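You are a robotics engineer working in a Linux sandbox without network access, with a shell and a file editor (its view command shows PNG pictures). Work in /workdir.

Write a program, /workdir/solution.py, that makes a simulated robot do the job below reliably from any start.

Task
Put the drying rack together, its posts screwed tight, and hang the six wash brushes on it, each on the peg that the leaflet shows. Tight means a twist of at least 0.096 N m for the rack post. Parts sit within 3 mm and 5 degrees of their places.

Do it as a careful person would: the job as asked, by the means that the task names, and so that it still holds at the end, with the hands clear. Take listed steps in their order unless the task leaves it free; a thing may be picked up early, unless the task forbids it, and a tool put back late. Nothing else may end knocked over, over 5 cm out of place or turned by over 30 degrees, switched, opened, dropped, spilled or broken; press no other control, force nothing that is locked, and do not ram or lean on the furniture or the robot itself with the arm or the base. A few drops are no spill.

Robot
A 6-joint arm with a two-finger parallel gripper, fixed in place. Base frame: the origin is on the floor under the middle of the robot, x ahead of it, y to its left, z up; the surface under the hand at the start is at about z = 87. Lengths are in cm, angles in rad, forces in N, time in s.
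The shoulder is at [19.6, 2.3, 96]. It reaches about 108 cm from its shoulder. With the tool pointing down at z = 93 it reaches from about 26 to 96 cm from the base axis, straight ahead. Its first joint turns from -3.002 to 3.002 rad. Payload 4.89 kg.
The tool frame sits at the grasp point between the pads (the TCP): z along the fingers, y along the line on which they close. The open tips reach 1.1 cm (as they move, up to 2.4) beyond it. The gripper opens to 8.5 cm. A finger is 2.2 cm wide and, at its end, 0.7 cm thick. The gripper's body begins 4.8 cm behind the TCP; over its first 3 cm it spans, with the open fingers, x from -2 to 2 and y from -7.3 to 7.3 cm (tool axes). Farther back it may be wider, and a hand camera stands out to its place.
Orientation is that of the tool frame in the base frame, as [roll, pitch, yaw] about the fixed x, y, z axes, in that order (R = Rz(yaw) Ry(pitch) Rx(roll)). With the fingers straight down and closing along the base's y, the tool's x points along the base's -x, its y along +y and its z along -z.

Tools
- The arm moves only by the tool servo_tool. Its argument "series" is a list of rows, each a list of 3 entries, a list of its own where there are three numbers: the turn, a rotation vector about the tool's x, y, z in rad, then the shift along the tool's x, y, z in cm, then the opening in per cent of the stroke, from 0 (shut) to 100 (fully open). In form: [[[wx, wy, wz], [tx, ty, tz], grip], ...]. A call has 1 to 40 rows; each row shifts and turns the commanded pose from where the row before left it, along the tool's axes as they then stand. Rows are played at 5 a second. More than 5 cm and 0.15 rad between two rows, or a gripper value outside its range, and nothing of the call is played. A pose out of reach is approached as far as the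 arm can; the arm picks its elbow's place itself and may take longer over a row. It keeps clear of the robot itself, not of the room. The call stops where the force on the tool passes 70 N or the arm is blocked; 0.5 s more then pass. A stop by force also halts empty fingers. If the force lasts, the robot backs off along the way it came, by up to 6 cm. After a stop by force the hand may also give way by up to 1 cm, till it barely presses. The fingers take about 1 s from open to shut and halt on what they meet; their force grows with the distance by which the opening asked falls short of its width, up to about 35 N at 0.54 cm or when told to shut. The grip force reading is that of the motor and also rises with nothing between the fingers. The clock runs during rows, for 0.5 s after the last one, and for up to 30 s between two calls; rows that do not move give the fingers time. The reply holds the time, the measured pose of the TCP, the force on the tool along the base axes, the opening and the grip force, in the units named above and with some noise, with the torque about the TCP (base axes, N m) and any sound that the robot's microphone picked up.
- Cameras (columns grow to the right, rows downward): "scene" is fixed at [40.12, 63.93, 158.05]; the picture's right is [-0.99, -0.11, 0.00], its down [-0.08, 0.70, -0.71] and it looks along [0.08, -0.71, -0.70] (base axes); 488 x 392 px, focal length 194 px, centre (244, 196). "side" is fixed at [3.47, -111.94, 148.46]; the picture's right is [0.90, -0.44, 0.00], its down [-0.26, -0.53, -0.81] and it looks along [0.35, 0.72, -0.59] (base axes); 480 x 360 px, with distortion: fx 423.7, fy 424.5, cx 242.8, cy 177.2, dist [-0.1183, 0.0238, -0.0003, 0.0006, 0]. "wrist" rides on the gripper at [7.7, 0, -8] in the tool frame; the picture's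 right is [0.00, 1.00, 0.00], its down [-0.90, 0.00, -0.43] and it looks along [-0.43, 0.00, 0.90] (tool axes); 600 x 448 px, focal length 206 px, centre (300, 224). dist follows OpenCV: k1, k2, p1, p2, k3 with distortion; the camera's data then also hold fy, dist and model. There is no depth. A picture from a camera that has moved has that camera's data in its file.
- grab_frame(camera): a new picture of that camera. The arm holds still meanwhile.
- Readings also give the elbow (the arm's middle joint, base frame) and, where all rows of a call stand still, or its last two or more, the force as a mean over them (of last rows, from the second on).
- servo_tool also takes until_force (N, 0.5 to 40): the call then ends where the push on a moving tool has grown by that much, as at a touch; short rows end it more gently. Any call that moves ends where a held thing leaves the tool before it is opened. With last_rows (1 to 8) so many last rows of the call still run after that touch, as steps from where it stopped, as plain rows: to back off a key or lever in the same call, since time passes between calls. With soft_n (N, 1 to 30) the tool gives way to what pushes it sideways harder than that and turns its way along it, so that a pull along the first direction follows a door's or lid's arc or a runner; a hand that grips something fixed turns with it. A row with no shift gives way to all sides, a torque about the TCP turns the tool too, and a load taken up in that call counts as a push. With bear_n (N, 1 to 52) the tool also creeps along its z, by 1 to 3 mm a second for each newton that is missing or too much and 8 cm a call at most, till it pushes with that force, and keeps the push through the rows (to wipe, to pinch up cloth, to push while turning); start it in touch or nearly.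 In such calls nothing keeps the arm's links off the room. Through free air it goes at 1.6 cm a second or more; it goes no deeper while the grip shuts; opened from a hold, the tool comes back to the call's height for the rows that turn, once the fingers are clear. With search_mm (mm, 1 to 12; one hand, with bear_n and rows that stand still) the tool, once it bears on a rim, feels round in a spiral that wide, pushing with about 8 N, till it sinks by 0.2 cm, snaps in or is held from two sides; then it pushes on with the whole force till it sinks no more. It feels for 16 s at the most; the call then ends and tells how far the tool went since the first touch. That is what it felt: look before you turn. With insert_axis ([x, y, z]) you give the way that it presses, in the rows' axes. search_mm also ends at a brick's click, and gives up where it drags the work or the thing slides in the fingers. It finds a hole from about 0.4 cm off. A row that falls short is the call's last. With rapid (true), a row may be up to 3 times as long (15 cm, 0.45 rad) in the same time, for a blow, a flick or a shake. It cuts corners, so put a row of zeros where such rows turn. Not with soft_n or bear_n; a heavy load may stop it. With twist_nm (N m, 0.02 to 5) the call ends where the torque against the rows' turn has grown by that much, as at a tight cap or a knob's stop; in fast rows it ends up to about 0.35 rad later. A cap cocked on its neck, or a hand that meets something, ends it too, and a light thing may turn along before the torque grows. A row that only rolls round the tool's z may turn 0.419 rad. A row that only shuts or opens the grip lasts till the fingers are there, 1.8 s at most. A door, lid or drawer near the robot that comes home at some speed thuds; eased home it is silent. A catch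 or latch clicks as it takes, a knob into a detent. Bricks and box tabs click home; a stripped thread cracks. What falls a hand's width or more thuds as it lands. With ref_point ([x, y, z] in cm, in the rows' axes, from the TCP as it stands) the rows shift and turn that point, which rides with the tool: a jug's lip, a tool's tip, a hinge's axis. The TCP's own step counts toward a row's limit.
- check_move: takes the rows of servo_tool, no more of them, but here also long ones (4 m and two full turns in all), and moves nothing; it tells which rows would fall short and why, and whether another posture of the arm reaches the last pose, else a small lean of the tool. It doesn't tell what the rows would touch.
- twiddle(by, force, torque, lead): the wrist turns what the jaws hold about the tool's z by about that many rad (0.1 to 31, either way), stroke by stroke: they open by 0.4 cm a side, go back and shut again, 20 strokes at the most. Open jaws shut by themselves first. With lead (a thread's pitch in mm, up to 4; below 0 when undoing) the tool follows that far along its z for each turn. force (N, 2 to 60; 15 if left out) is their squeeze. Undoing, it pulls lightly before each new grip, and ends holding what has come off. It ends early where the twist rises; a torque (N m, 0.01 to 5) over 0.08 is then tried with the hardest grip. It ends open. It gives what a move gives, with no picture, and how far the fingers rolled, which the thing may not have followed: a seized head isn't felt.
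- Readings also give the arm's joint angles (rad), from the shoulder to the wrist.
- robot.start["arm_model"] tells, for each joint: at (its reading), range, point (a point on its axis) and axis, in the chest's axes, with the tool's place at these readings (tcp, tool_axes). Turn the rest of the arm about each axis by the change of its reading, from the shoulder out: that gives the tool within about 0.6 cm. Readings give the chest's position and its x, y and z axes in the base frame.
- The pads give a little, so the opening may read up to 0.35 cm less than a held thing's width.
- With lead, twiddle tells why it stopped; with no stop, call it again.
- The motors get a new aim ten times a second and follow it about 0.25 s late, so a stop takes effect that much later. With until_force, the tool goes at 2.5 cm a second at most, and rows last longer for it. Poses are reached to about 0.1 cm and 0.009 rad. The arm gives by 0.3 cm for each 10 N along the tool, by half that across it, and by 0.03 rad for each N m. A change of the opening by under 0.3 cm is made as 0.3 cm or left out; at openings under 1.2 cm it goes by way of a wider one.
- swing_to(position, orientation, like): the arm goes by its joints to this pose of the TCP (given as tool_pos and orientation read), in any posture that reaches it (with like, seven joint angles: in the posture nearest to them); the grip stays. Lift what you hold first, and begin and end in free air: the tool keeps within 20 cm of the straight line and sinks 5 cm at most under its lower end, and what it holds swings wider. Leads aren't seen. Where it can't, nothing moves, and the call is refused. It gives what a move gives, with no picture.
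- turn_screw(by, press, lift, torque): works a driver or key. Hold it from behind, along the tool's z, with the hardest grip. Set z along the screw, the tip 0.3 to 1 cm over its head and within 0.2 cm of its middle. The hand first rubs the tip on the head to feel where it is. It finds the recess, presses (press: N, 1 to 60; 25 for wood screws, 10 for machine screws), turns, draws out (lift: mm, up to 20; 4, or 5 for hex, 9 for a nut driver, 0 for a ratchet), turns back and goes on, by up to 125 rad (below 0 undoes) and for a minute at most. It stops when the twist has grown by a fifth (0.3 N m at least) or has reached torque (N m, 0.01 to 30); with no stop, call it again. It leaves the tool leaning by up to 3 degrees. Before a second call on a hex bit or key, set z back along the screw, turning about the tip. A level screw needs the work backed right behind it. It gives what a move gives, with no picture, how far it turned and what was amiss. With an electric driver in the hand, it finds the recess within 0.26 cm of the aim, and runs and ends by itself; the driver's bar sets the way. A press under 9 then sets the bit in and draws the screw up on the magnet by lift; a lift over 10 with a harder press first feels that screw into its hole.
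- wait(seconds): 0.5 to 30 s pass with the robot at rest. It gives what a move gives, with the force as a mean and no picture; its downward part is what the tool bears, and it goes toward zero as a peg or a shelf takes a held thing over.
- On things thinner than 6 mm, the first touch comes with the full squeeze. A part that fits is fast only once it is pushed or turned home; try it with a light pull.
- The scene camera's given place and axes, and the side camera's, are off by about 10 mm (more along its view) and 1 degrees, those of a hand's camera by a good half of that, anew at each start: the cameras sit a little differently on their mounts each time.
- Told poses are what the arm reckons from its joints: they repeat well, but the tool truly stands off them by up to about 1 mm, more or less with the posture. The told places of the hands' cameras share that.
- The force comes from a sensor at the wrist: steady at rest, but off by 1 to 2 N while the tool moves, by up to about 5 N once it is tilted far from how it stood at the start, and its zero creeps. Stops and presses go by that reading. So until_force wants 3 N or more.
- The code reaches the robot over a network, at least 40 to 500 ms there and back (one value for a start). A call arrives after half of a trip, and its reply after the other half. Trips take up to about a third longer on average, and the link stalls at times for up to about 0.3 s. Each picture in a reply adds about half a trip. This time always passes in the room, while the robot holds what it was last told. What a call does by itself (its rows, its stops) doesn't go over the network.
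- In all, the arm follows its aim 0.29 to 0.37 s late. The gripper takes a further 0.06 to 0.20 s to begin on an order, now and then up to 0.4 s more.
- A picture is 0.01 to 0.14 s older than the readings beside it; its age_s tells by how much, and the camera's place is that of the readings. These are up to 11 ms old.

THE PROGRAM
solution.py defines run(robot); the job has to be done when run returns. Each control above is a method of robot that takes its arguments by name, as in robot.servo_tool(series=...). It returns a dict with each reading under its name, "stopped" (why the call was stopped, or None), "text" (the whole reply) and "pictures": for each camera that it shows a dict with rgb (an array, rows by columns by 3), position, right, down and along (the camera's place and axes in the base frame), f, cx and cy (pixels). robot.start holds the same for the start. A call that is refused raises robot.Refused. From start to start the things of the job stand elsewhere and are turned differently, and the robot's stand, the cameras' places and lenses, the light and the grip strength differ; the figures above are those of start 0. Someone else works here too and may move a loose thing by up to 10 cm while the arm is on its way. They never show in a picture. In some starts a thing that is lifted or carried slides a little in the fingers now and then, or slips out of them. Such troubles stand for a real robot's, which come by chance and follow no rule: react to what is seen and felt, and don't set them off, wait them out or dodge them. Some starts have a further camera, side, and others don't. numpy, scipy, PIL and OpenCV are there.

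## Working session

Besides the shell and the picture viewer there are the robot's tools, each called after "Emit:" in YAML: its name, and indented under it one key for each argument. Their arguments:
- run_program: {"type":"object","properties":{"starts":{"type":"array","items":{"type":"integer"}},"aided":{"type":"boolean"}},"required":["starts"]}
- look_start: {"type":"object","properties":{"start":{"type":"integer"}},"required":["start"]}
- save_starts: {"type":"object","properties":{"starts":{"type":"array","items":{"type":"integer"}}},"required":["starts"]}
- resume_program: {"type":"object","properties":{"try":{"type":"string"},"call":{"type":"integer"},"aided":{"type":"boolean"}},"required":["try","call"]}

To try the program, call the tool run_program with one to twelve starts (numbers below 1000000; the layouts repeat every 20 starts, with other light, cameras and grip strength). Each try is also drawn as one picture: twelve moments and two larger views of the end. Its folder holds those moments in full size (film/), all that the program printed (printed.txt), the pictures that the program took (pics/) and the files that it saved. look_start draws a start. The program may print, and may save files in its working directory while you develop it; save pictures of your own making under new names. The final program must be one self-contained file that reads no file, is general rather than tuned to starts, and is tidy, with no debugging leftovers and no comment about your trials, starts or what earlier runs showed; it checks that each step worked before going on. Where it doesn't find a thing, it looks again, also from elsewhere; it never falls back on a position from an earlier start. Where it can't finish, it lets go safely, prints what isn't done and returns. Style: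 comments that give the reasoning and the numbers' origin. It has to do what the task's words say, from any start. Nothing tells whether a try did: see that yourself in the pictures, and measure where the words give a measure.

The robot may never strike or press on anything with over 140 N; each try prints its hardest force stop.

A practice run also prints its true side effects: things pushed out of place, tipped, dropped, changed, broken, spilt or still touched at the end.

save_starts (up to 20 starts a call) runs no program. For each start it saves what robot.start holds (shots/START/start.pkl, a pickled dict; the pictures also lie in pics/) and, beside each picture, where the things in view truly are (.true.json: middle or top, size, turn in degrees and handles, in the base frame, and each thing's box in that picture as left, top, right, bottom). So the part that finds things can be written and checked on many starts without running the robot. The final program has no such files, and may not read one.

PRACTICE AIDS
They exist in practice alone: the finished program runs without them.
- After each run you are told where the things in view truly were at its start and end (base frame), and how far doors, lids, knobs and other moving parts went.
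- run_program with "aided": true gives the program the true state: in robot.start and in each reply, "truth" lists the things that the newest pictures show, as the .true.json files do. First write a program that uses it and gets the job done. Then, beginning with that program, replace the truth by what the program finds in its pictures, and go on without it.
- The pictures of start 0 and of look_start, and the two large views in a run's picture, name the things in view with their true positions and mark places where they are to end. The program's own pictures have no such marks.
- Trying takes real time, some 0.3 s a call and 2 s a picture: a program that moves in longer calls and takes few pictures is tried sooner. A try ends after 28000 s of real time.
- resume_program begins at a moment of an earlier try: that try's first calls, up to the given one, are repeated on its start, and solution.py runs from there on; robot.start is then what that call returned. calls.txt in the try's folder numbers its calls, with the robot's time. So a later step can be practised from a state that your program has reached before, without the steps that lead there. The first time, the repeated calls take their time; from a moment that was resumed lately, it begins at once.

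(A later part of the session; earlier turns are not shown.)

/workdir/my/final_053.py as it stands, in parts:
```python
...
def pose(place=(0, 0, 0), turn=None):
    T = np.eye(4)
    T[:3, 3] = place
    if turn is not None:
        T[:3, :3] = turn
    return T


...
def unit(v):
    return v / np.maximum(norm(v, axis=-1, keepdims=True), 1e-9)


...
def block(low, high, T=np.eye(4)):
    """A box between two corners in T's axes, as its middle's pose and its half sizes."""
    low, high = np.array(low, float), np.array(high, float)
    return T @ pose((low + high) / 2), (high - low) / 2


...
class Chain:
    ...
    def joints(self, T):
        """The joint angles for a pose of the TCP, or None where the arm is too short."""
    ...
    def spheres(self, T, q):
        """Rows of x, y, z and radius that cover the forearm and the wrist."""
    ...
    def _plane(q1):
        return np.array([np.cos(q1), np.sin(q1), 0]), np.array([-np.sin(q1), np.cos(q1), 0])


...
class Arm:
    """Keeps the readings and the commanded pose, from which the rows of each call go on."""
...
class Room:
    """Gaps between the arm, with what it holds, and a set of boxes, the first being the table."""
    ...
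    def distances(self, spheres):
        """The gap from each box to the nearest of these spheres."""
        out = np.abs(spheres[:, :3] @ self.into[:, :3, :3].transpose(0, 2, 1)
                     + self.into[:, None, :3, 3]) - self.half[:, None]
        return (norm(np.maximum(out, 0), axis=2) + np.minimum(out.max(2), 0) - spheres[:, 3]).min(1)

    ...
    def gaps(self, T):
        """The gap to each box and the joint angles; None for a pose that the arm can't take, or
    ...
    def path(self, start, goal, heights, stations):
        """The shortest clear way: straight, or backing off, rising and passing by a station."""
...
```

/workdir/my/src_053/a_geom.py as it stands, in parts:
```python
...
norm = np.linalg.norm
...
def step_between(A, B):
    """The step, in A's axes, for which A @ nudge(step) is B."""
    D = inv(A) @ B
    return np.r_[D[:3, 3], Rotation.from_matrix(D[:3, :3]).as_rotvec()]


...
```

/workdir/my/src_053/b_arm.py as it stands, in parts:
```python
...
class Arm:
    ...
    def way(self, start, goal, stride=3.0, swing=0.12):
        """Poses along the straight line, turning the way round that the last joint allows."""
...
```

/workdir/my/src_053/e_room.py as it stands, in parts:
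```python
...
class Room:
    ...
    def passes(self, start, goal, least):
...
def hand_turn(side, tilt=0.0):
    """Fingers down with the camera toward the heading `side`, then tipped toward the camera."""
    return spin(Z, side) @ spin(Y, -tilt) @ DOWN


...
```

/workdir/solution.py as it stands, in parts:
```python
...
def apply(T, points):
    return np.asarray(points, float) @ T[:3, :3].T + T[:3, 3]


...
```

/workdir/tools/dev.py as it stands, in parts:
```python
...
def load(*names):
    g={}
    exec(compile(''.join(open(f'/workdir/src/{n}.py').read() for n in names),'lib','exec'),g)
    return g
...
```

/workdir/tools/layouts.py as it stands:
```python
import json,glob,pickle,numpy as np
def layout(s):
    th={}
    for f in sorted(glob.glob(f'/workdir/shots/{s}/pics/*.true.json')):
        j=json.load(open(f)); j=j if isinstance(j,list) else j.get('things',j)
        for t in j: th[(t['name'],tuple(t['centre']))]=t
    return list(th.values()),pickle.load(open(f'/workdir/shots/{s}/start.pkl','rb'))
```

```bash
cd /workdir && grep -H "robot's body\|would meet" runs/*/printed.txt | cut -c1-330 | head -40; echo; grep -H "fell .* short" runs/*/printed.txt | cut -c1-200 | head -30
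```

```text
runs/012_start13/printed.txt:out of reach, approached as far as the arm can: row 3 (row 3: the arm would meet the robot's body; short by 1.3 cm and 0.0 rad)
runs/012_start13/printed.txt:out of reach, approached as far as the arm can: row 1 (row 1: the arm would meet the robot's body; short by 2.2 cm and 0.0 rad)
runs/012_start13/printed.txt:out of reach, approached as far as the arm can: row 1 (row 1: the arm would meet the robot's body; short by 2.2 cm and 0.0 rad)
runs/013_start18/printed.txt:{'stopped': None, 'text': "would fall short: row 1 (row 1: the arm would meet the robot's body; short by 9.8 cm and 0.0 rad; no clear posture reaches the last pose from here; it does with the tool turned by [0.192, 0.192, 0.0] rad about the base axes)", 'would fall short': "row 1 (row 1: the arm woul
runs/017_start16/printed.txt:    #5 servo t13 17  [7.99, -45.96, 117.96] F [-0.6, 0.9, -1.2] w 8.52  [('out of reach, approached as far as the arm can', "row 15 (row 15: the arm would meet the robot's body; short by 1.8 cm and 0.035 rad)")]
runs/018_start17/printed.txt:    #230 servo t664 6  [15.82, -68.67, 103.76] F [0.4, -0.3, -2.0] w 2.77  [('out of reach, approached as far as the arm can', "row 5 (row 5: the arm would meet the robot's body; short by 1.0 cm and 0.0 rad)")]
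runs/018_start17/printed.txt:    #231 servo t665 38  [15.83, -68.68, 103.74] F [0.2, 0.7, -1.5] w 2.77  [('out of reach, approached as far as the arm can', "row 2 (row 2: the arm would meet the robot's body; short by 0.0 cm and 0.105 rad)")]
runs/018_start17/printed.txt:    #233 servo t666 22  [15.83, -68.68, 103.75] F [0.3, 0.5, -1.2] w 2.77  [('out of reach, approached as far as the arm can', "row 1 (row 1: the arm would meet the robot's body; short by 0.4 cm and 0.087 rad)")]
runs/018_start17/printed.txt:    #235 servo t668 35  [15.83, -68.68, 103.75] F [0.3, 0.7, -1.5] w 2.77  [('out of reach, approached as far as the arm can', "row 1 (row 1: the arm would meet the robot's body; short by 2.6 cm and 0.0 rad)")]
runs/019_start25/printed.txt:    #1 servo t2 6  [-18.61, -75.37, 110.39] F [0.2, 0.4, -0.3] w 8.53  [('out of reach, approached as far as the arm can', "row 2 (row 2: the arm would meet the robot's body; short by 0.8 cm and 0.017 rad)")]
runs/019_start25/printed.txt:    #2 servo t3 6  [-18.61, -75.37, 110.39] F [0.1, 0.2, -0.6] w 8.53  [('out of reach, approached as far as the arm can', "row 1 (row 1: the arm would meet the robot's body; short by 1.0 cm and 0.017 rad)")]
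runs/019_start25/printed.txt:    #3 servo t4 6  [-18.61, -75.37, 110.39] F [0.3, 0.2, -0.7] w 8.53  [('out of reach, approached as far as the arm can', "row 1 (row 1: the arm would meet the robot's body; short by 1.0 cm and 0.017 rad)")]
runs/019_start25/printed.txt:    #4 servo t5 6  [-18.61, -75.37, 110.39] F [-0.1, 0.3, -0.6] w 8.53  [('out of reach, approached as far as the arm can', "row 1 (row 1: the arm would meet the robot's body; short by 1.0 cm and 0.017 rad)")]
runs/019_start25/printed.txt:    #5 servo t6 6  [-18.61, -75.37, 110.39] F [0.1, 0.4, -0.6] w 8.53  [('out of reach, approached as far as the arm can', "row 1 (row 1: the arm would meet the robot's body; short by 1.0 cm and 0.017 rad)")]
runs/019_start25/printed.txt:    #6 servo t7 6  [-18.61, -75.37, 110.39] F [0.2, 0.2, -0.4] w 8.53  [('out of reach, approached as far as the arm can', "row 1 (row 1: the arm would meet the robot's body; short by 1.0 cm and 0.017 rad)")]
runs/019_start25/printed.txt:    #7 servo t8 6  [-18.61, -75.37, 110.39] F [0.1, 0.0, -0.7] w 8.53  [('out of reach, approached as far as the arm can', "row 1 (row 1: the arm would meet the robot's body; short by 1.0 cm and 0.017 rad)")]
runs/019_start25/printed.txt:    #8 servo t9 6  [-18.61, -75.37, 110.39] F [0.1, 0.2, -0.5] w 8.53  [('out of reach, approached as far as the arm can', "row 1 (row 1: the arm would meet the robot's body; short by 1.0 cm and 0.017 rad)")]
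runs/019_start25/printed.txt:    #9 servo t10 6  [-18.61, -75.37, 110.39] F [0.3, 0.2, -0.5] w 8.53  [('out of reach, approached as far as the arm can', "row 1 (row 1: the arm would meet the robot's body; short by 1.0 cm and 0.017 rad)")]
runs/019_start5/printed.txt:    #1 servo t3 15  [5.98, -49.45, 117.18] F [0.3, 0.6, -0.8] w 8.52  [('out of reach, approached as far as the arm can', "row 12 (row 12: the arm would meet the robot's body; short by 0.3 cm and 0.105 rad)")]
runs/054_start341/printed.txt:out of reach, approached as far as the arm can: row 1 (row 1: the arm would meet the robot's body; short by 0.8 cm and 0.0 rad)
runs/054_start341/printed.txt:out of reach, approached as far as the arm can : row 1 (row 1: the arm would meet the robot's body; short by 0.8 cm and 0.0 rad)

runs/011_start13/printed.txt:    raise Trouble("the arm fell %.1f cm short of a pose" % apart(self.T, goals[-1]))
runs/011_start13/printed.txt:<run_path>.Trouble: the arm fell 6.6 cm short of a pose
runs/011_start3/printed.txt:    raise Trouble("the arm fell %.1f cm short of a pose" % apart(self.T, goals[-1]))
runs/011_start3/printed.txt:<run_path>.Trouble: the arm fell 3.5 cm short of a pose
runs/011_start5/printed.txt:    raise Trouble("the arm fell %.1f cm short of a pose" % apart(self.T, goals[-1]))
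runs/011_start5/printed.txt:<run_path>.Trouble: the arm fell 6.0 cm short of a pose
runs/011_start9/printed.txt:    raise Trouble("the arm fell %.1f cm short of a pose" % apart(self.T, goals[-1]))
runs/011_start9/printed.txt:<run_path>.Trouble: the arm fell 2.1 cm short of a pose
runs/012_start13/printed.txt:the arm fell 6.6 cm short of a pose
runs/012_start13/printed.txt:the arm fell 6.6 cm short of a pose
runs/012_start13/printed.txt:the arm fell 6.6 cm short of a pose
runs/015_start0/printed.txt:screw on a post: the arm fell 3.6 cm short of a pose
runs/015_start0/printed.txt:screw on a post: the arm fell 3.6 cm short of a pose
runs/015_start0/printed.txt:screw on a post: the arm fell 3.5 cm short of a pose
runs/015_start0/printed.txt:screw on a post: the arm fell 3.5 cm short of a pose
runs/017_start16/printed.txt:find the desk: the arm did not get through: it fell 4.7 cm short
runs/017_start16/printed.txt:left dish: the arm did not get through: it fell 1.9 cm short
runs/017_start16/printed.txt:right post: the arm did not get through: it fell 3.2 cm short
runs/017_start16/printed.txt:rail: the arm did not get through: it fell 0.6 cm short
runs/017_start16/printed.txt:#5 find the desk: the arm did not get through: it fell 4.7 cm short
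runs/017_start16/printed.txt:#75 left dish: the arm did not get through: it fell 1.9 cm short
runs/017_start16/printed.txt:#152 right post: the arm did not get through: it fell 3.2 cm short
runs/017_start16/printed.txt:#196 rail: the arm did not get through: it fell 0.6 cm short
runs/018_start17/printed.txt:black brush: the arm did not get through: it fell 1.0 cm short
runs/018_start17/printed.txt:#230 black brush: the arm did not get through: it fell 1.0 cm short
runs/019_start25/printed.txt:find the desk: the arm did not get through: it fell 3.7 cm short
runs/019_start25/printed.txt:find the desk: the arm did not get through: it fell 5.0 cm short
runs/019_start25/printed.txt:find the desk: the arm did not get through: it fell 5.0 cm short
runs/019_start25/printed.txt:find the desk: the arm did not get through: it fell 5.0 cm short
runs/019_start25/printed.txt:find the desk: the arm did not get through: it fell 5.0 cm short
```

View /workdir/runs/054_start341/pics/254_scene.png

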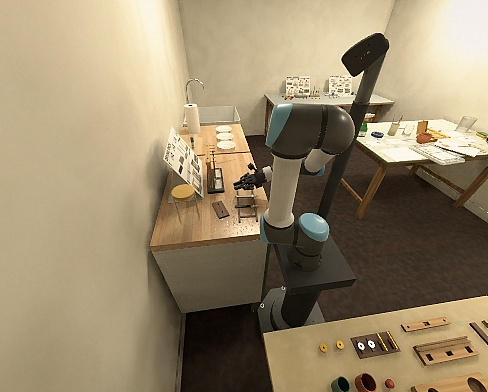

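```bash
cd /workdir && ls shots | head -30 | tr '\n' ' '; cat > tools/t90.py <<'EOF'
import sys,pickle,glob,numpy as np,re
sys.path.insert(0,'/workdir/my')
import final_053 as S
from scipy.spatial.transform import Rotation
np.set_printoptions(precision=2,suppress=True,linewidth=200)
st=pickle.load(open('/workdir/shots/1/start.pkl','rb'))
class R: start=st
arm=S.Arm(R)
print('foot',arm.chain.foot, 'elbow_side',arm.chain.elbow_side,'wrist_side',arm.chain.wrist_side)
T=S.pose([31.21,-37.3,95.58],Rotation.from_euler('xyz',[-3.123,-1.238,-0.003]).as_matrix())
room=S.Room(arm,[S.block((-200,-200,0),(200,200,50))],width=2.75)
g,q=room.gaps(T); print(g,q)
sp=arm.chain.spheres(T,q)
for s in sp: print(s, room.distances(s[None])[1:])
EOF
python3 tools/t90.py
```

```text
0 1 10 105 11 12 125 13 14 15 16 17 18 19 2 200 201 202 203 204 205 206 207 208 209 210 211 212 213 214 foot [ 6.01  0.   95.99] elbow_side 0.6950939999999999 wrist_side 13.401799999999996
[43.8   0.65  8.54] [-1.87  0.02  2.36  1.64  2.69  0.79]
[  8.34 -37.68 103.49   5.8 ] [16.78 44.84]
[  9.44 -34.14 106.84   5.8 ] [15.02 40.72]
[ 10.54 -30.59 110.2    5.8 ] [13.8  36.79]
[ 10.54 -30.59 110.2    5.8 ] [13.8  36.79]
[  6.49 -29.34 110.2    5.8 ] [ 9.73 35.99]
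[  2.45 -28.08 110.2    5.8 ] [ 5.77 35.61]
[ -1.59 -26.83 110.2    5.8 ] [ 2.11 35.42]
[ -1.59 -26.83 110.2    5.8 ] [ 2.11 35.42]
[ -0.59 -23.59 113.73   5.8 ] [ 0.65 31.56]
[  0.42 -20.35 117.27   5.8 ] [ 0.82 27.93]
[  1.42 -17.11 120.8    5.8 ] [ 1.82 24.4 ]
[  2.43 -13.87 124.34   5.8 ] [ 2.83 20.86]
[  3.44 -10.63 127.88   5.8 ] [ 4.23 17.33]
[  4.44  -7.39 131.41   5.8 ] [ 6.42 13.84]
[  5.45  -4.15 134.95   5.8 ] [ 9.07 10.68]
[  6.45  -0.92 138.48   5.8 ] [11.98  8.54]
```

```bash
cd /workdir && cat build.sh && cat > src/y17.py <<'EOF'


def run(robot):
    import pickle, re
    arm = Arm(robot)
    room = Room(arm, [block((-200, -200, 0), (200, 200, 50))], width=2.75)
    rng = np.random.default_rng(5)
    def gap(T):
        g, q = room.gaps(T)
        return None if g is None else g[1:].min()
    out = []
    tries = 0
    while len(out) < 400 and tries < 400000:
        tries += 1
        tilt = rng.choice([0, rng.uniform(0, 1.4), rng.uniform(0.9, 1.4)])
        T = pose((rng.uniform(-30, 45), rng.uniform(-85, -22), rng.uniform(90, 120))) @ hand_turn(rng.uniform(-np.pi, np.pi), tilt * rng.choice([-1, 1]))
        g = gap(T)
        if g is None or not 3.0 < g < 4.0:
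            continue
        if not room.passes(arm.aim, T, np.array([0, 2.0, 2.0])):
            continue
        lead = arm.way(arm.aim, T, stride=8, swing=0.35)
        if len(lead) > 14:
            continue
        march, U = [], T
        for _ in range(26):
            gs = [gap(pose(0.1 * a) @ U) for a in np.eye(3)]
            g = gap(U)
            if g is None or any(x is None for x in gs):
                break
            d = -np.array([x - g for x in gs]) / 0.1
            if norm(d) < 0.2:
                break
            U = pose(d / norm(d) ** 2 * 0.22) @ U
            if gap(U) is None:
                break
            march.append(U)
        if len(march) < 22:
            continue
        rows, aim = [], arm.aim
        for U in lead + march:
            s = step_between(aim, U); aim = U
            rows.append([s[3:].tolist(), s[:3].tolist(), 100])
        try:
            text = robot.check_move(series=rows)["text"]
        except robot.Refused as e:
            print('refused', e); continue
        out.append((lead, march, text))
        if len(out) < 6:
            print(len(lead), text[:400])
    pickle.dump(out, open('mast.pkl', 'wb'))
    print(len(out), tries)
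EOF
./build.sh a_geom b_arm c_vision c_search d_parts e_room f_bench g_job y17
```

```text
#!/bin/bash
cd /workdir; (for n in "$@"; do cat src/$n.py; done) > solution.py; python3 -c "import ast;ast.parse(open('solution.py').read())"
```

Emit:
run_program:
  starts: [1]

```text
start 1: the program ran to its end; ended at 90 s after 400 calls; force stops 0; side effects: none; picture: runs/055_start1/film.png
truly, at the start (base frame, cm): drying rack base middle [43.5, -54.7, 88.6], turned -89.0 degrees; drip dish middle [32.7, -51.1, 87.8], turned -77.0 degrees; drip dish middle [30.1, -66.1, 87.8], turned -98.0 degrees; peg rail middle [20.7, -55.8, 87.8], turned -94.0 degrees; red wash brush middle [26.5, -31.8, 88.5], turned -94.0 degrees; yellow wash brush middle [27.6, -19.6, 88.5], turned -94.0 degrees; green wash brush middle [26.3, -40.0, 88.5], turned -94.0 degrees; blue wash brush middle [27.7, -23.7, 88.5], turned -94.0 degrees; white wash brush middle [27.0, -36.0, 88.5], turned -94.0 degrees; black wash brush middle [27.8, -27.8, 88.5], turned -94.0 degrees; rack post middle [40.7, -25.4, 97.6], turned -73.0 degrees; rack post middle [42.6, -31.5, 97.6], turned -73.0 degrees; lid middle [57.0, -24.0, 103.7], turned 180.0 degrees; glass storage jar middle [57.0, -24.0, 95.2], turned 180.0 degrees; post holder middle [41.7, -28.5, 88.1], turned -73.0 degrees; brush rest middle [27.8, -29.9, 87.6], turned -94.0 degrees
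truly, at the end (base frame, cm): drying rack base middle [43.5, -54.7, 88.6], turned -89.0 degrees; drip dish middle [32.7, -51.1, 87.8], turned -77.0 degrees; drip dish middle [30.1, -66.1, 87.8], turned -98.0 degrees; peg rail middle [20.7, -55.8, 87.8], turned -94.0 degrees; red wash brush middle [26.5, -31.8, 88.5], turned -94.0 degrees; yellow wash brush middle [27.6, -19.6, 88.5], turned -94.0 degrees; green wash brush middle [26.3, -40.0, 88.5], turned -94.0 degrees; blue wash brush middle [27.7, -23.7, 88.5], turned -94.0 degrees; white wash brush middle [27.0, -36.0, 88.5], turned -94.0 degrees; black wash brush middle [27.8, -27.8, 88.5], turned -94.0 degrees; rack post middle [40.7, -25.4, 97.6], turned -73.0 degrees; rack post middle [42.6, -31.5, 97.6], turned -73.0 degrees; lid middle [57.0, -24.0, 103.7], turned 180.0 degrees; glass storage jar middle [57.0, -24.0, 95.2], turned 180.0 degrees; post holder middle [41.7, -28.5, 88.1], turned -73.0 degrees; brush rest middle [27.8, -29.9, 87.6], turned -94.0 degrees
7 would fall short: row 33 (row 33: the arm would meet the robot's body; short by 0.4 cm and 0.0 rad; no clear posture reaches the last pose from here; it does with the tool turned by [0.175, 0.122, -0.157] rad about the base axes)
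7 every row is in reach
8 every row is in reach
8 would fall short: row 34 (row 34: the arm would meet the robot's body; short by 0.6 cm and 0.0 rad; no clear posture reaches the last pose from here; it does with the tool turned by [-0.14, 0.209, -0.105] rad about the base axes)
12 would fall short: row 38 (row 38: the arm would meet the robot's body; short by 0.9 cm and 0.0 rad; no clear posture reaches the last pose from here; it does with the tool turned by [0.035, 0.209, 0.157] rad about the base axes)
400 17356
```

```bash
cd /workdir && cp my/final_053.py solution.py && cat > tools/t91.py <<'EOF'
import sys,pickle,glob,numpy as np,re
sys.path.insert(0,'/workdir/my')
import final_053 as S
np.set_printoptions(precision=2,suppress=True,linewidth=200)
st=pickle.load(open('/workdir/shots/1/start.pkl','rb'))
class R: start=st
arm=S.Arm(R)
room=S.Room(arm,[S.block((-200,-200,0),(200,200,50))],width=2.75)
D=pickle.load(open(glob.glob('/workdir/runs/055*/mast.pkl')[0],'rb'))
rows=[]
for lead,march,text in D:
    m=re.search(r'row (\d+): ([^;]*); short by ([\d.]+)',text)
    P=lead+march
    if not m:
        T=P[-1]; g,q=room.gaps(T); rows.append((0,g[1:].min(),g[1:].argmin(),0,q,T,'')); continue
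    k=int(m.group(1))-1; T=P[k]; g,q=room.gaps(T)
    if g is None: continue
    rows.append((1 if k>=len(lead) else 2,g[1:].min(),g[1:].argmin(),float(m.group(3)),q,T,m.group(2)))
import collections
print(collections.Counter((r[0],r[6]) for r in rows))
b=sorted([r for r in rows if r[0]],key=lambda r:-r[1])
for r in b[:40]:
    sp=np.vstack([arm.chain.spheres(r[5],r[4]),np.c_[S.apply(r[5],room.hand[:,:3]),room.hand[:,3]]]); d=[room.distances(s[None])[1:].min() for s in sp]
    print(r[0],'%.2f'%r[1],r[2],r[3],r[4],r[5][:3,3],np.argmin(d),sp[np.argmin(d)])
print(np.percentile([r[1] for r in b],[0,10,50,90,95,99,100]))
print(D[0][2]); print([t for _,_,t in D if t.count('row ')>2][:3])
EOF
python3 tools/t91.py
```

```text
Counter({(1, "the arm would meet the robot's body"): 306, (0, ''): 86, (2, "the arm would meet the robot's body"): 8})
2 5.40 0 1.3 [-1.65  0.26  2.11  2.63  0.57  1.05] [ -5.06 -50.47  98.63] 12 [  4.98 -21.18 126.45   5.8 ]
2 4.50 0 0.8 [-1.7   0.36  1.77  2.43  0.57 -1.84] [ -8.68 -60.25 105.7 ] 13 [  3.76 -23.02 130.67   5.8 ]
2 4.37 0 0.6 [-1.7   0.46  1.81  3.04  0.57 -2.31] [ -9.42 -63.61 106.26] 14 [  3.74 -22.54 130.89   5.8 ]
2 3.94 0 3.3 [-1.73  0.49  1.73  3.    0.47  0.74] [-12.42 -64.09 108.85] 15 [  3.54 -19.96 133.43   5.8 ]
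2 3.94 0 4.3 [-1.72  0.56  2.06  3.48  0.44 -2.48] [-10.85 -54.54  98.89] 15 [  3.31 -22.47 131.97   5.8 ]
2 3.71 0 3.2 [-1.74  0.59  1.82  1.98  0.24 -1.13] [-13.27 -54.02  92.63] 15 [  2.79 -23.48 131.27   5.8 ]
2 3.60 0 1.1 [-1.8   0.71  2.07  3.61  0.44  0.69] [-15.01 -52.65  91.9 ] 15 [  0.36 -27.13 128.22   5.8 ]
2 3.46 0 0.3 [-1.75  0.5   1.74  2.7   0.59 -2.01] [-12.24 -63.77 100.89] 15 [  3.06 -20.3  133.22   5.8 ]
1 2.30 1 0.4 [-1.89 -0.64  1.88  1.24  1.57  0.83] [ 11.97 -24.86 118.69] 6 [  3.01 -11.4  142.9    5.8 ]
1 1.67 0 0.8 [-1.83  0.1   1.97  1.85  0.37  1.81] [-14.63 -42.84 108.76] 11 [  1.24 -21.09 128.85   5.8 ]
1 1.10 0 0.3 [-1.86 -0.31  1.95  1.77  2.34  1.76] [ 24.21 -45.19 117.89] 8 [  0.7  -20.42 134.11   5.8 ]
1 1.07 0 0.6 [-1.85  0.57  1.55  2.24  0.55  1.44] [-19.45 -63.09  99.89] 15 [  0.43 -22.22 131.8    5.8 ]
1 0.97 0 0.5 [-1.86 -0.29  2.07  1.78  1.57 -2.1 ] [  8.51 -38.52 104.54] 8 [  0.56 -20.71 129.74   5.8 ]
1 0.97 0 0.3 [-1.86 -0.07  2.41  3.44  1.59 -0.01] [  4.86 -52.99 108.94] 8 [  0.56 -20.82 114.46   5.8 ]
1 0.96 0 0.4 [-1.86 -0.05  2.43  3.03  1.96 -0.47] [ 14.44 -50.73  97.94] 8 [  0.55 -20.74 113.48   5.8 ]
1 0.95 0 0.4 [-1.86 -0.14  2.35  2.91  1.01 -2.58] [ -6.73 -44.61 105.56] 8 [  0.53 -20.91 117.65   5.8 ]
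1 0.91 0 0.7 [-1.87 -0.31  1.97  1.66  1.57  1.63] [  8.35 -38.46 108.76] 8 [  0.51 -20.53 133.41   5.8 ]
1 0.91 0 0.6 [-1.87  0.41  2.62  4.11  2.47 -0.4 ] [ 25.43 -46.93  97.52] 6 [  0.51 -20.41  95.96   5.8 ]
1 0.91 0 0.4 [-1.86 -0.24  2.18  2.13  1.28  1.  ] [  0.66 -40.65 102.14] 8 [  0.47 -21.13 124.85   5.8 ]
1 0.91 0 0.5 [-1.86 -0.23  2.23  2.    1.57  2.49] [  8.51 -38.26  96.74] 8 [  0.5  -20.76 123.     5.8 ]
1 0.88 0 0.4 [-1.86 -0.29  1.96  1.66  1.57 -2.75] [  8.37 -39.01 108.84] 8 [  0.44 -21.12 133.49   5.8 ]
1 0.88 0 0.5 [-1.86 -0.23  2.21  1.98  1.57  0.47] [  8.47 -38.46  97.53] 8 [  0.46 -20.92 123.68   5.8 ]
1 0.85 0 0.4 [-1.86 -0.28  1.76  1.47  1.57 -2.38] [  8.31 -39.4  116.35] 8 [  0.36 -21.52 140.08   5.8 ]
1 0.81 0 0.6 [-1.86 -0.29  1.77  1.48  1.57  1.42] [  8.24 -39.04 116.15] 8 [  0.37 -21.13 139.89   5.8 ]
1 0.80 0 0.7 [-1.87 -0.26  2.14  1.45  2.04  0.78] [ 21.51 -32.46 101.38] 8 [  0.38 -20.92 126.69   5.8 ]
1 0.78 0 0.5 [-1.89  0.14  2.64  4.17  1.73 -0.03] [  7.95 -48.27 106.95] 6 [  0.38 -19.04 101.45   5.8 ]
1 0.76 0 0.5 [-1.86 -0.25  2.12  1.87  1.57 -1.71] [  8.2  -39.2  101.24] 8 [  0.27 -21.47 126.91   5.8 ]
1 0.76 0 0.3 [-1.86 -0.27  1.88  1.63  1.17  1.51] [ -1.05 -37.79 113.52] 8 [  0.13 -22.09 135.78   5.8 ]
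1 0.71 0 0.3 [-1.94 -0.47  2.38  1.91  1.57  1.02] [  8.58 -30.67  96.72] 6 [  0.31 -16.78 120.92   5.8 ]
1 0.70 0 0.4 [-1.94 -0.54  2.16  1.63  1.57  2.06] [  8.49 -30.45 106.11] 6 [  0.3  -16.5  130.32   5.8 ]
1 0.70 0 0.4 [-1.97 -0.56  2.24  1.68  1.57  2.3 ] [  8.14 -29.51 103.63] 6 [  0.3  -15.37 127.84   5.8 ]
1 0.66 0 0.4 [-1.98 -0.57  2.25  1.68  1.57  0.32] [  7.88 -29.11 103.16] 6 [  0.26 -14.84 127.36   5.8 ]
1 0.66 0 0.5 [-1.96 -0.53  2.31  1.78  1.57  2.73] [  8.17 -29.8  100.2 ] 6 [  0.26 -15.69 124.41   5.8 ]
1 0.65 0 0.5 [-1.87 -0.18  2.23  2.05  1.57 -0.92] [  8.04 -39.38  95.59] 8 [  0.06 -21.94 122.04   5.8 ]
1 0.65 0 0.4 [-1.98 -0.48  2.48  2.    1.57 -1.67] [  7.89 -29.21  93.23] 6 [  0.25 -14.96 117.43   5.8 ]
1 0.64 0 0.4 [-1.93 -0.52  2.09  1.57  1.57 -0.26] [  8.57 -31.06 108.54] 6 [  0.24 -17.2  132.74   5.8 ]
1 0.62 0 0.3 [-1.95 -0.31  2.56  1.3   2.59 -2.6 ] [ 32.85 -24.41  96.27] 6 [  0.22 -16.46 111.82   5.8 ]
1 0.62 0 0.6 [-1.96 -0.55  2.17  1.62  1.57  1.67] [  8.15 -29.96 105.96] 6 [  0.22 -15.87 130.16   5.8 ]
1 0.61 0 0.4 [-1.87 -0.06  2.5   2.76  1.98 -0.87] [ 16.55 -44.2   90.6 ] 6 [  0.04 -21.85 108.49   5.8 ]
1 0.60 0 0.5 [-1.94 -0.52  1.98  1.35  1.9   1.22] [ 16.82 -31.14 113.16] 6 [  0.2  -17.   137.07   5.8 ]
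[-2.7  -1.95 -0.66  0.66  0.92  3.94  5.4 ]
would fall short: row 33 (row 33: the arm would meet the robot's body; short by 0.4 cm and 0.0 rad; no clear posture reaches the last pose from here; it does with the tool turned by [0.175, 0.122, -0.157] rad about the base axes)
[]
```

```bash
cd /workdir && cat > tools/t92.py <<'EOF'
import sys,pickle,glob,numpy as np,re
sys.path.insert(0,'/workdir/my')
import final_053 as S
np.set_printoptions(precision=2,suppress=True,linewidth=200)
st=pickle.load(open('/workdir/shots/1/start.pkl','rb'))
class R: start=st
arm=S.Arm(R); ch=arm.chain
print(ch.wrist_link, ch.hand, ch.upper, ch.fore, ch.low, ch.high)
room=S.Room(arm,[S.block((-200,-200,0),(200,200,50))],width=8.5)
D=pickle.load(open(glob.glob('/workdir/runs/055*/mast.pkl')[0],'rb'))
def selfgap(T,q):
    h=np.c_[S.apply(T,room.hand[:,:3]),room.hand[:,3]]; a=ch.spheres(T,q)[4:]
    keep=room.hand[:,2]>-14
    d=np.linalg.norm(h[keep,None,:3]-a[None,:,:3],axis=2)-h[keep,None,3]-a[None,:,3]
    i,j=np.unravel_index(d.argmin(),d.shape); return d.min(),room.hand[keep][i],j+4
ok=[];bad=[]
for lead,march,text in D:
    m=re.search(r'row (\d+): ([^;]*); short by ([\d.]+) cm and ([\d.]+)',text)
    P=lead+march; k=int(m.group(1))-1 if m else len(P)
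    for i,T in enumerate(P[:k+1]):
        g,q=room.gaps(T)
        if g is None: continue
        (bad if i==k else ok).append((selfgap(T,q),g[1:].min(),q,i<len(lead),m.groups()[2:] if i==k else None))
for r in sorted(bad,key=lambda r:-r[1])[:11]: print('bad',r)
ok.sort(key=lambda r:r[0][0])
for r in ok[:400:20]: print('ok',r)
EOF
python3 tools/t92.py
```

```text
10.004703189761747 24.20202079381317 42.50056941882612 39.1961190715212 [-2.97 -1.66  0.03 -1.15 -2.97 -3.05] [2.97 1.95 2.86 4.76 2.97 3.05]
bad ((np.float64(1.9293222051601964), array([ 0. , -4.3, -7. ,  2.5]), np.int64(6)), np.float64(5.403663525047235), array([-1.65,  0.26,  2.11,  2.63,  0.57,  1.05]), True, ('1.3', '0.052'))
bad ((np.float64(2.1956380617739173), array([ 0. ,  4.3, -7. ,  2.5]), np.int64(6)), np.float64(4.504233749623684), array([-1.7 ,  0.36,  1.77,  2.43,  0.57, -1.84]), True, ('0.8', '0.017'))
bad ((np.float64(1.9102521815491054), array([ 0. ,  4.3, -7. ,  2.5]), np.int64(6)), np.float64(4.371761538679695), array([-1.7 ,  0.46,  1.81,  3.04,  0.57, -2.31]), True, ('0.6', '0.017'))
bad ((np.float64(1.3075560797220893), array([ 0. , -4.3, -7. ,  2.5]), np.int64(6)), np.float64(3.9376243679164213), array([-1.73,  0.49,  1.73,  3.  ,  0.47,  0.74]), True, ('3.3', '0.14'))
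bad ((np.float64(1.2297954101597552), array([ 0. ,  4.3, -7. ,  2.5]), np.int64(6)), np.float64(3.935570227205912), array([-1.72,  0.56,  2.06,  3.48,  0.44, -2.48]), True, ('4.3', '0.122'))
bad ((np.float64(-0.4489882874407405), array([ 8.3,  0. , -9.3,  2.9]), np.int64(6)), np.float64(3.7079907062034314), array([-1.74,  0.59,  1.82,  1.98,  0.24, -1.13]), True, ('3.2', '0.07'))
bad ((np.float64(1.195210300266301), array([ 0. , -4.3, -7. ,  2.5]), np.int64(6)), np.float64(3.60247528398238), array([-1.8 ,  0.71,  2.07,  3.61,  0.44,  0.69]), True, ('1.1', '0.052'))
bad ((np.float64(2.181264723854391), array([ 0. ,  4.3, -7. ,  2.5]), np.int64(6)), np.float64(3.4612668955957178), array([-1.75,  0.5 ,  1.74,  2.7 ,  0.59, -2.01]), True, ('0.3', '0.0'))
bad ((np.float64(7.097586990144337), array([  0. ,   0. , -11. ,   4.2]), np.int64(4)), np.float64(2.3042056028255855), array([-1.89, -0.64,  1.88,  1.24,  1.57,  0.83]), False, ('0.4', '0.0'))
bad ((np.float64(1.078380161900082), array([  0. ,   0. , -11. ,   4.2]), np.int64(6)), np.float64(1.6717539441316118), array([-1.83,  0.1 ,  1.97,  1.85,  0.37,  1.81]), False, ('0.8', '0.0'))
bad ((np.float64(9.240505802506302), array([  0. ,   0. , -11. ,   4.2]), np.int64(4)), np.float64(1.1049526708011959), array([-1.86, -0.31,  1.95,  1.77,  2.34,  1.76]), False, ('0.3', '0.0'))
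ok ((np.float64(-3.0753085135121236), array([ 8.3,  0. , -9.3,  2.9]), np.int64(6)), np.float64(3.7808797063355977), array([-1.73,  0.28,  1.44,  1.02,  0.46, -0.82]), True, None)
ok ((np.float64(-1.43835497781071), array([ 8.3,  0. , -9.3,  2.9]), np.int64(6)), np.float64(0.8746290353585433), array([-1.86,  0.3 ,  1.61,  1.15,  0.73, -0.66]), False, None)
ok ((np.float64(-0.9575526706020652), array([ 8.3,  0. , -9.3,  2.9]), np.int64(6)), np.float64(1.5315371269007834), array([-1.83,  0.57,  1.32,  1.51,  0.58, -1.13]), False, None)
ok ((np.float64(-0.651401252953483), array([ 8.3,  0. , -9.3,  2.9]), np.int64(6)), np.float64(0.8722011493149608), array([-1.86,  0.56,  1.34,  1.56,  0.57, -1.18]), False, None)
ok ((np.float64(-0.46943039458707236), array([ 8.3,  0. , -9.3,  2.9]), np.int64(6)), np.float64(-0.1645924875784619), array([-1.9 ,  0.31,  1.49,  1.45,  0.37, -1.2 ]), False, None)
ok ((np.float64(-0.21649413623215086), array([ 8.3,  0. , -9.3,  2.9]), np.int64(6)), np.float64(-0.8340644648836637), array([-1.93,  0.11,  1.91,  1.18,  0.82, -0.54]), False, None)
ok ((np.float64(0.027114501874259567), array([ 8.3,  0. , -9.3,  2.9]), np.int64(8)), np.float64(0.16757327948772716), array([-1.89,  0.31,  1.41,  0.73,  0.94, -0.36]), False, None)
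ok ((np.float64(0.3255795424305097), array([ 8.3,  0. , -9.3,  2.9]), np.int64(6)), np.float64(0.2622159898724643), array([-1.89,  0.1 ,  1.91,  1.14,  0.85, -0.5 ]), False, None)
ok ((np.float64(0.5976840154094871), array([ 8.3,  0. , -9.3,  2.9]), np.int64(8)), np.float64(1.6987035367909744), array([-1.82,  0.33,  1.38,  0.69,  0.99, -0.32]), False, None)
ok ((np.float64(0.8509199397728233), array([ 8.3,  0. , -9.3,  2.9]), np.int64(6)), np.float64(2.6539638702026567), array([-1.78,  0.32,  1.88,  1.48,  0.92, -0.6 ]), False, None)
ok ((np.float64(1.1968165908079058), array([  0. ,   0. , -11. ,   4.2]), np.int64(6)), np.float64(3.2117651809854477), array([-1.75,  0.09,  1.93,  1.63,  0.39,  1.99]), False, None)
ok ((np.float64(1.4847189557950484), array([ 8.3,  0. , -9.3,  2.9]), np.int64(6)), np.float64(7.956979267357879), array([-1.46,  0.09,  1.74,  1.61,  0.97, -1.03]), True, None)
ok ((np.float64(1.7679401435525843), array([  0. ,   0. , -11. ,   4.2]), np.int64(6)), np.float64(0.7591572976262944), array([-1.86,  0.56,  1.66,  1.42,  0.48,  2.44]), False, None)
ok ((np.float64(2.0378774849313253), array([  0. ,   0. , -11. ,   4.2]), np.int64(6)), np.float64(-1.2184818800090316), array([-1.95,  0.57,  1.5 ,  1.23,  0.52,  2.48]), False, None)
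ok ((np.float64(2.109895863356792), array([  0. ,   0. , -11. ,   4.2]), np.int64(6)), np.float64(3.487011425337502), array([-1.74,  0.53,  1.3 ,  1.71,  0.53,  1.72]), True, None)
ok ((np.float64(2.1961798013853633), array([ 8.3,  0. , -9.3,  2.9]), np.int64(8)), np.float64(2.06829079660329), array([-1.81,  0.2 ,  1.8 ,  1.05,  1.  , -0.37]), False, None)
ok ((np.float64(2.3402145864995534), array([  0. ,   0. , -11. ,   4.2]), np.int64(6)), np.float64(0.10193092945164306), array([-1.89,  0.55,  1.49,  1.15,  0.56,  2.55]), False, None)
ok ((np.float64(2.4786343687525703), array([ 0. , -4.3, -7. ,  2.5]), np.int64(6)), np.float64(2.743230584904647), array([-1.77,  0.55,  1.85,  3.15,  0.62,  0.71]), False, None)
ok ((np.float64(2.5308863323283335), array([  0. ,   0. , -11. ,   4.2]), np.int64(6)), np.float64(3.0875295411274744), array([-1.76,  0.11,  1.81,  1.97,  0.59,  1.5 ]), False, None)
ok ((np.float64(2.574614068657607), array([ 0. , -4.3, -7. ,  2.5]), np.int64(6)), np.float64(1.5493731413092737), array([-1.83,  0.1 ,  1.85,  2.1 ,  0.6 ,  1.38]), False, None)
```

```bash
cd /workdir && cat tools/dry.py && cat > tools/t93.py <<'EOF'
import sys,pickle,glob,numpy as np,re,itertools
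sys.path.insert(0,'/workdir/my')
import final_053 as S
np.set_printoptions(precision=2,suppress=True,linewidth=200)
st=pickle.load(open('/workdir/shots/1/start.pkl','rb'))
class R: start=st
arm=S.Arm(R); ch=arm.chain
room=S.Room(arm,[S.block((-200,-200,0),(200,200,50))],width=8.5)
D=pickle.load(open(glob.glob('/workdir/runs/055*/mast.pkl')[0],'rb'))
# boundary poses: the blocked row moved back by its shortfall
B=[];OK=[]
for lead,march,text in D:
    m=re.search(r'row (\d+): ([^;]*); short by ([\d.]+) cm and ([\d.]+)',text)
    P=lead+march
    if not m: OK.append(P[-1]); continue
    k=int(m.group(1))-1
    if k<len(lead): continue
    d=S.unit(P[k][:3,3]-P[k-1][:3,3]); T=S.pose(-d*float(m.group(3)))@P[k]
    if ch.joints(T) is not None and ch.joints(T)[4]>0.6: B.append(T)
def parts(T):
    q=ch.joints(T); sp=ch.spheres(T,q); out,across=ch._plane(q[0])
    return q,sp,across
for T in B[:0]: pass
import collections
by=collections.defaultdict(list)
for T in B:
    q,sp,across=parts(T); d=np.array([room.distances(s[None])[1:] for s in sp]); i,j=np.unravel_index(d.argmin(),d.shape)
    by[(int(i),int(j))].append((d.min(),*sp[i,:3],q[0]))
for k in sorted(by): a=np.array(by[k]); print(k,len(a),np.percentile(a[:,0],[0,25,50,75,100]))
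a=np.array(by[(6,0)]+by[(8,0)]); a=a[np.argsort(a[:,3])]; print(a[::3])
EOF
python3 tools/t93.py
```

```text
import os; os.environ['OMP_NUM_THREADS']=os.environ['OPENBLAS_NUM_THREADS']='1'
from dev import *
import time,io,contextlib
from layouts import layout
from data import true_poses
L=load('a_geom','b_arm','c_vision','c_search','d_parts','e_room','f_bench','g_job'); globals().update(L)
class Refused(Exception): pass
class Rob:
    Refused=Refused
    def __init__(s,start):
        s.start=start; s.T=pose(start['tool_pos'],Rotation.from_euler('xyz',start['orientation']).as_matrix()); s.w=8.5; s.minw=0; s.rows=0; s.calls=0; s.poses=[]; s.chain=Chain(start); s.bad=[]
    def rep(s,**k):
        s.calls+=1
        k['joint angles']=s.chain.joints(s.T); return dict(tool_pos=s.T[:3,3].tolist(),orientation=Rotation.from_matrix(s.T[:3,:3]).as_euler('xyz').tolist(),contact_force=[0,0,0],grip_width=s.w,**k)
    def servo_tool(s,series,**k):
        for w,t,g in series:
            assert norm(w)<=.15 and norm(t)<=5,(w,t)
            s.T=s.T@nudge(np.r_[t,w]); s.w=max(g*.085,s.minw); s.rows+=1; s.poses.append((s.T,s.w,s.job.step))
            q=s.chain.joints(s.T)
            if q is None or q[2]<.2 or s.chain.spare(q)<.01: s.bad.append(s.job.step)
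        return s.rep()
    def twiddle(s,**k): return s.rep(stopped='torque asked')
class V:
    wood=np.zeros(3)
    def __init__(s,hand,lens): s.camera=hand@lens.mount; s.hand=hand
class Dry(Job):
    step=''
    def snap(s):
        if s.lens is None: s.lens=Lens(inv(s.arm.T)@told_camera(s.robot.start['pictures']['wrist']))
        if s.held: s.held.T=s.arm.T@inv(s.hold)
        s.nviews+=1
        return V(s.arm.T.copy(),s.lens)
    def measure(s,thing,T,views,doubt,pivot=None): return Fit(T,.8 if views else 0,300)
    def spot(s,thing,views,*a):
        Ts=[T for T in s.true.get(thing.part.name.split()[0],[]) if s.plausible(thing,T)]
        return [Fit(T,.8,300) for T in Ts]
    def find_desk(s):
        T=s.true['base'][0]; s.snap(); f=s.arm.chain.foot; sw=PAST_MAST-s.arm.reply['joint angles'][0]
        if sw>0: s.arm.go(pose(f)@spin(Z,sw)@pose(-f)@s.arm.T)
        assert s.sweep(bearing(T[:3,3]-s.arm.chain.foot))
        s.set_desk(T if T[:3,1]@(T[:3,3]-s.true['rail'][0][:3,3])>0 else T@spin(Z,np.pi)); s.settle(s.base,T); n=s.nviews
        s.calibrate_camera(); s.notes.append('cal%d'%(s.nviews-n))
    def sight_base(s,*a): return Fit(s.base.T,.8,300)
    def sight_again(s,views,d): return [(v,Fit(s.base.T,.8,300)) for v in views]
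    def touch_base(s):
        old=s.arm.feel; s.arm.feel=lambda goal,*a,**k: old(raised(goal,.8),*a,**k) or True
        try: return Job.touch_base(s)
        finally: del s.arm.feel
    def take(s,thing,berths,grips=None):
        Job.take(s,thing,berths,grips); k=99 if s.grip.rough else (grips or thing.part.grips).index(s.grip)
        if k: s.notes.append('%s:g%d'%(thing.part.name[:4],k))
    def lower(s,seat,enough):
        s.arm.go(raised(s.arm.aim,-s.offset(s.base,seat)[2]+(.45 if s.held in s.posts else 0)))
    def let_go(s):
        th=s.held; Job.let_go(s)
        if th.T[2,3]<s.table+.5 and th in s.brushes: th.T[2,3]=s.table+BRUSH_HALF
    def regard_hung(s,brush,seat):
        r=Job.regard_hung(s,brush,seat); s.nh=getattr(s,'nh',0)+1
        if s.nh in (1,7,14): s.rail.T=s.base.T@RAIL_SEAT@spin(X,.05)
        return (.4,0) if s.nh in (4,10,11) else r
    def level_rail(s):
        Job.level_rail(s)
        if lean(s.rail.T)>.01: s.notes.append('NOLEVEL'); print('no level'); s.rail.T,s.rail.seat=s.base.T@RAIL_SEAT,RAIL_SEAT
    def leave_base(s):
        T=s.base.T; Job.leave_base(s); s.notes.append('base->%s %.2f'%((inv(s.desk)@s.base.T)[:2,3].round(1),heading(inv(s.desk)@s.base.T)))
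    def look(s,target,*a,**k):
        v=Job.look(s,target,*a,**k)
        if not v and s.step!='find the desk': s.notes.append('NOVIEW '+s.step)
        return v
    def attempt(s,name,*a):
        s.step=name; return Job.attempt(s,name,*a)
L['calibrate']=lambda lens,T,sightings,h=0:(T,len(sightings))
old_fingers=Arm.fingers
def fingers(s,width):
    f=sys._getframe(1); g=f.f_locals.get('grip')
    s.robot.minw=g.width if f.f_code.co_name=='shut_hand' and width==g.shut else 0
    return old_fingers(s,width)
Arm.fingers=fingers
def desk_of(th):
    tp=true_poses(L,th); T=tp['base'][0]
    return T if T[:3,1]@(T[:3,3]-tp['rail'][0][:3,3])>0 else T@spin(Z,np.pi)
def mixed(n):
    if n<1000: return layout(n)
    rng=np.random.default_rng(n); i,j=rng.integers(20,size=2); j=(9,12,17,17)[n%4] if 2000<=n<3000 else j; th,_=layout(i); tj,start=layout(j)
    M=desk_of(tj)@level(*rng.uniform(-2,2,2),0,rng.uniform(-.08,.08))@inv(desk_of(th)); out=[]
    for t in th:
        t=dict(t); t['centre']=apply(M,t['centre']).tolist(); t['yaw']=t.get('yaw',0)+np.degrees(heading(M)); out.append(t)
    start['ij']=(int(i),int(j))
    return out,start
def make(n):
    th,start=mixed(n); r=Rob(start); job=r.job=Dry(r); job.true=true_poses(L,th); job.notes=[]; job.nviews=0; job.th=th
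    return job
def one(n):
    job=make(n); r=job.robot; t=time.process_time(); out=io.StringIO()
    with contextlib.redirect_stdout(out): job.work()
    others=[]
    for x in job.th:
        c,sz=np.array(x['centre']),np.array(x.get('size',[0,0,0]))
        if x['name']=='lid': others.append((x['name'],block((c[0]-4.4,c[1]-4.4,87),(c[0]+4.4,c[1]+4.4,105))))
        if x['name']=='dropper': others.append(('dropper',block(-sz/2,sz/2,level(*c,np.radians(x.get('yaw',0))))))
    worst=[]
    for name,b in others:
        g=[]
        for T,w,step in r.poses:
            room=Room(job.arm,[b],width=w); q=r.chain.joints(T)
            if q is not None: g.append((room.distances(np.vstack([np.c_[apply(T,room.hand[:,:3]),room.hand[:,3]],r.chain.spheres(T,q)]))[0],step))
        if min(g)[0]<2: worst.append('%s %.1f %s'%(name,*min(g)))
    lines=out.getvalue().strip().split('\n'); from collections import Counter
    return str(r.start.get('ij',''))+'%d rows %d cpu %.0f short %.1f %s bad %s near %s\n   %s'%(n,r.rows,time.process_time()-t,job.shortfall(job.base.T),' '.join(job.notes),set(r.bad) or '',worst or '','; '.join('%s x%d'%(a,b) for a,b in Counter(l for l in lines if 'is built' not in l).items()))
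if __name__=='__main__':
    from multiprocessing import Pool
    ns=[int(a) for a in sys.argv[1:]] or range(20)
    with Pool(2) as p:
        for o in p.imap(one,ns): print(o.rstrip()[:900],flush=True)
(0, 0) 5 [-2.02 -0.88 -0.42  0.42  3.37]
(6, 0) 64 [-0.19  0.41  0.65  0.87  5.  ]
(6, 1) 7 [-0.79 -0.51 -0.25  0.27  2.7 ]
(8, 0) 17 [0.64 1.08 1.16 1.2  1.29]
(8, 1) 5 [-0.74 -0.7  -0.41 -0.2   0.28]
(9, 0) 22 [-0.45 -0.2  -0.1   0.03  0.55]
(9, 1) 3 [-0.52 -0.44 -0.35 -0.13  0.1 ]
(10, 0) 1 [-2.47 -2.47 -2.47 -2.47 -2.47]
(10, 1) 2 [-1.09 -0.87 -0.66 -0.44 -0.23]
(11, 0) 9 [-2.49 -2.44 -2.43 -2.43 -2.39]
(12, 0) 13 [-2.39 -2.07 -1.94 -1.64 -1.21]
(13, 0) 32 [-0.11 -0.09 -0.06  0.    0.1 ]
(14, 0) 44 [-0.64 -0.6  -0.58 -0.54 -0.38]
(15, 0) 73 [-1.8  -1.69 -1.67 -1.64 -1.29]
[[  1.3    0.9  -20.66  95.91  -1.85]
 [  0.88   0.27 -22.07 108.44  -1.86]
 [  5.     3.76  -9.22 110.29  -1.88]
 [  0.84   0.44 -16.44 111.76  -1.94]
 [  1.17   0.75 -20.9  114.47  -1.85]
 [  0.41   0.01 -20.41 115.4   -1.89]
 [  1.2    0.78 -20.95 117.69  -1.85]
 [  0.57   0.17 -13.32 118.88  -2.03]
 [ -0.19  -1.56 -10.24 120.64  -2.26]
 [  0.88   0.48 -16.75 120.92  -1.93]
 [  0.95   0.32 -22.17 122.04  -1.85]
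 [  0.97   0.57 -15.93 122.39  -1.94]
 [  1.16   0.73 -20.97 123.69  -1.85]
 [  0.73   0.33 -13.71 124.41  -2.01]
 [  1.21   0.78 -20.97 126.63  -1.85]
 [  0.75   0.35 -18.   127.22  -1.91]
 [  0.41   0.01 -19.94 127.73  -1.9 ]
 [  0.61   0.21 -13.35 129.29  -2.03]
 [  0.59   0.19 -18.74 129.84  -1.91]
 [  0.93   0.53 -16.46 130.32  -1.93]
 [  0.34  -0.06 -20.56 132.71  -1.89]
 [  1.29   0.89 -20.5  133.4   -1.85]
 [  1.26   0.86 -20.4  134.05  -1.85]
 [  0.85   0.45 -14.38 135.75  -1.98]
 [  0.88   0.48 -16.96 137.02  -1.92]
 [  0.34  -0.18 -21.65 137.89  -1.88]
 [  1.14   0.69 -21.23 139.89  -1.85]]
```

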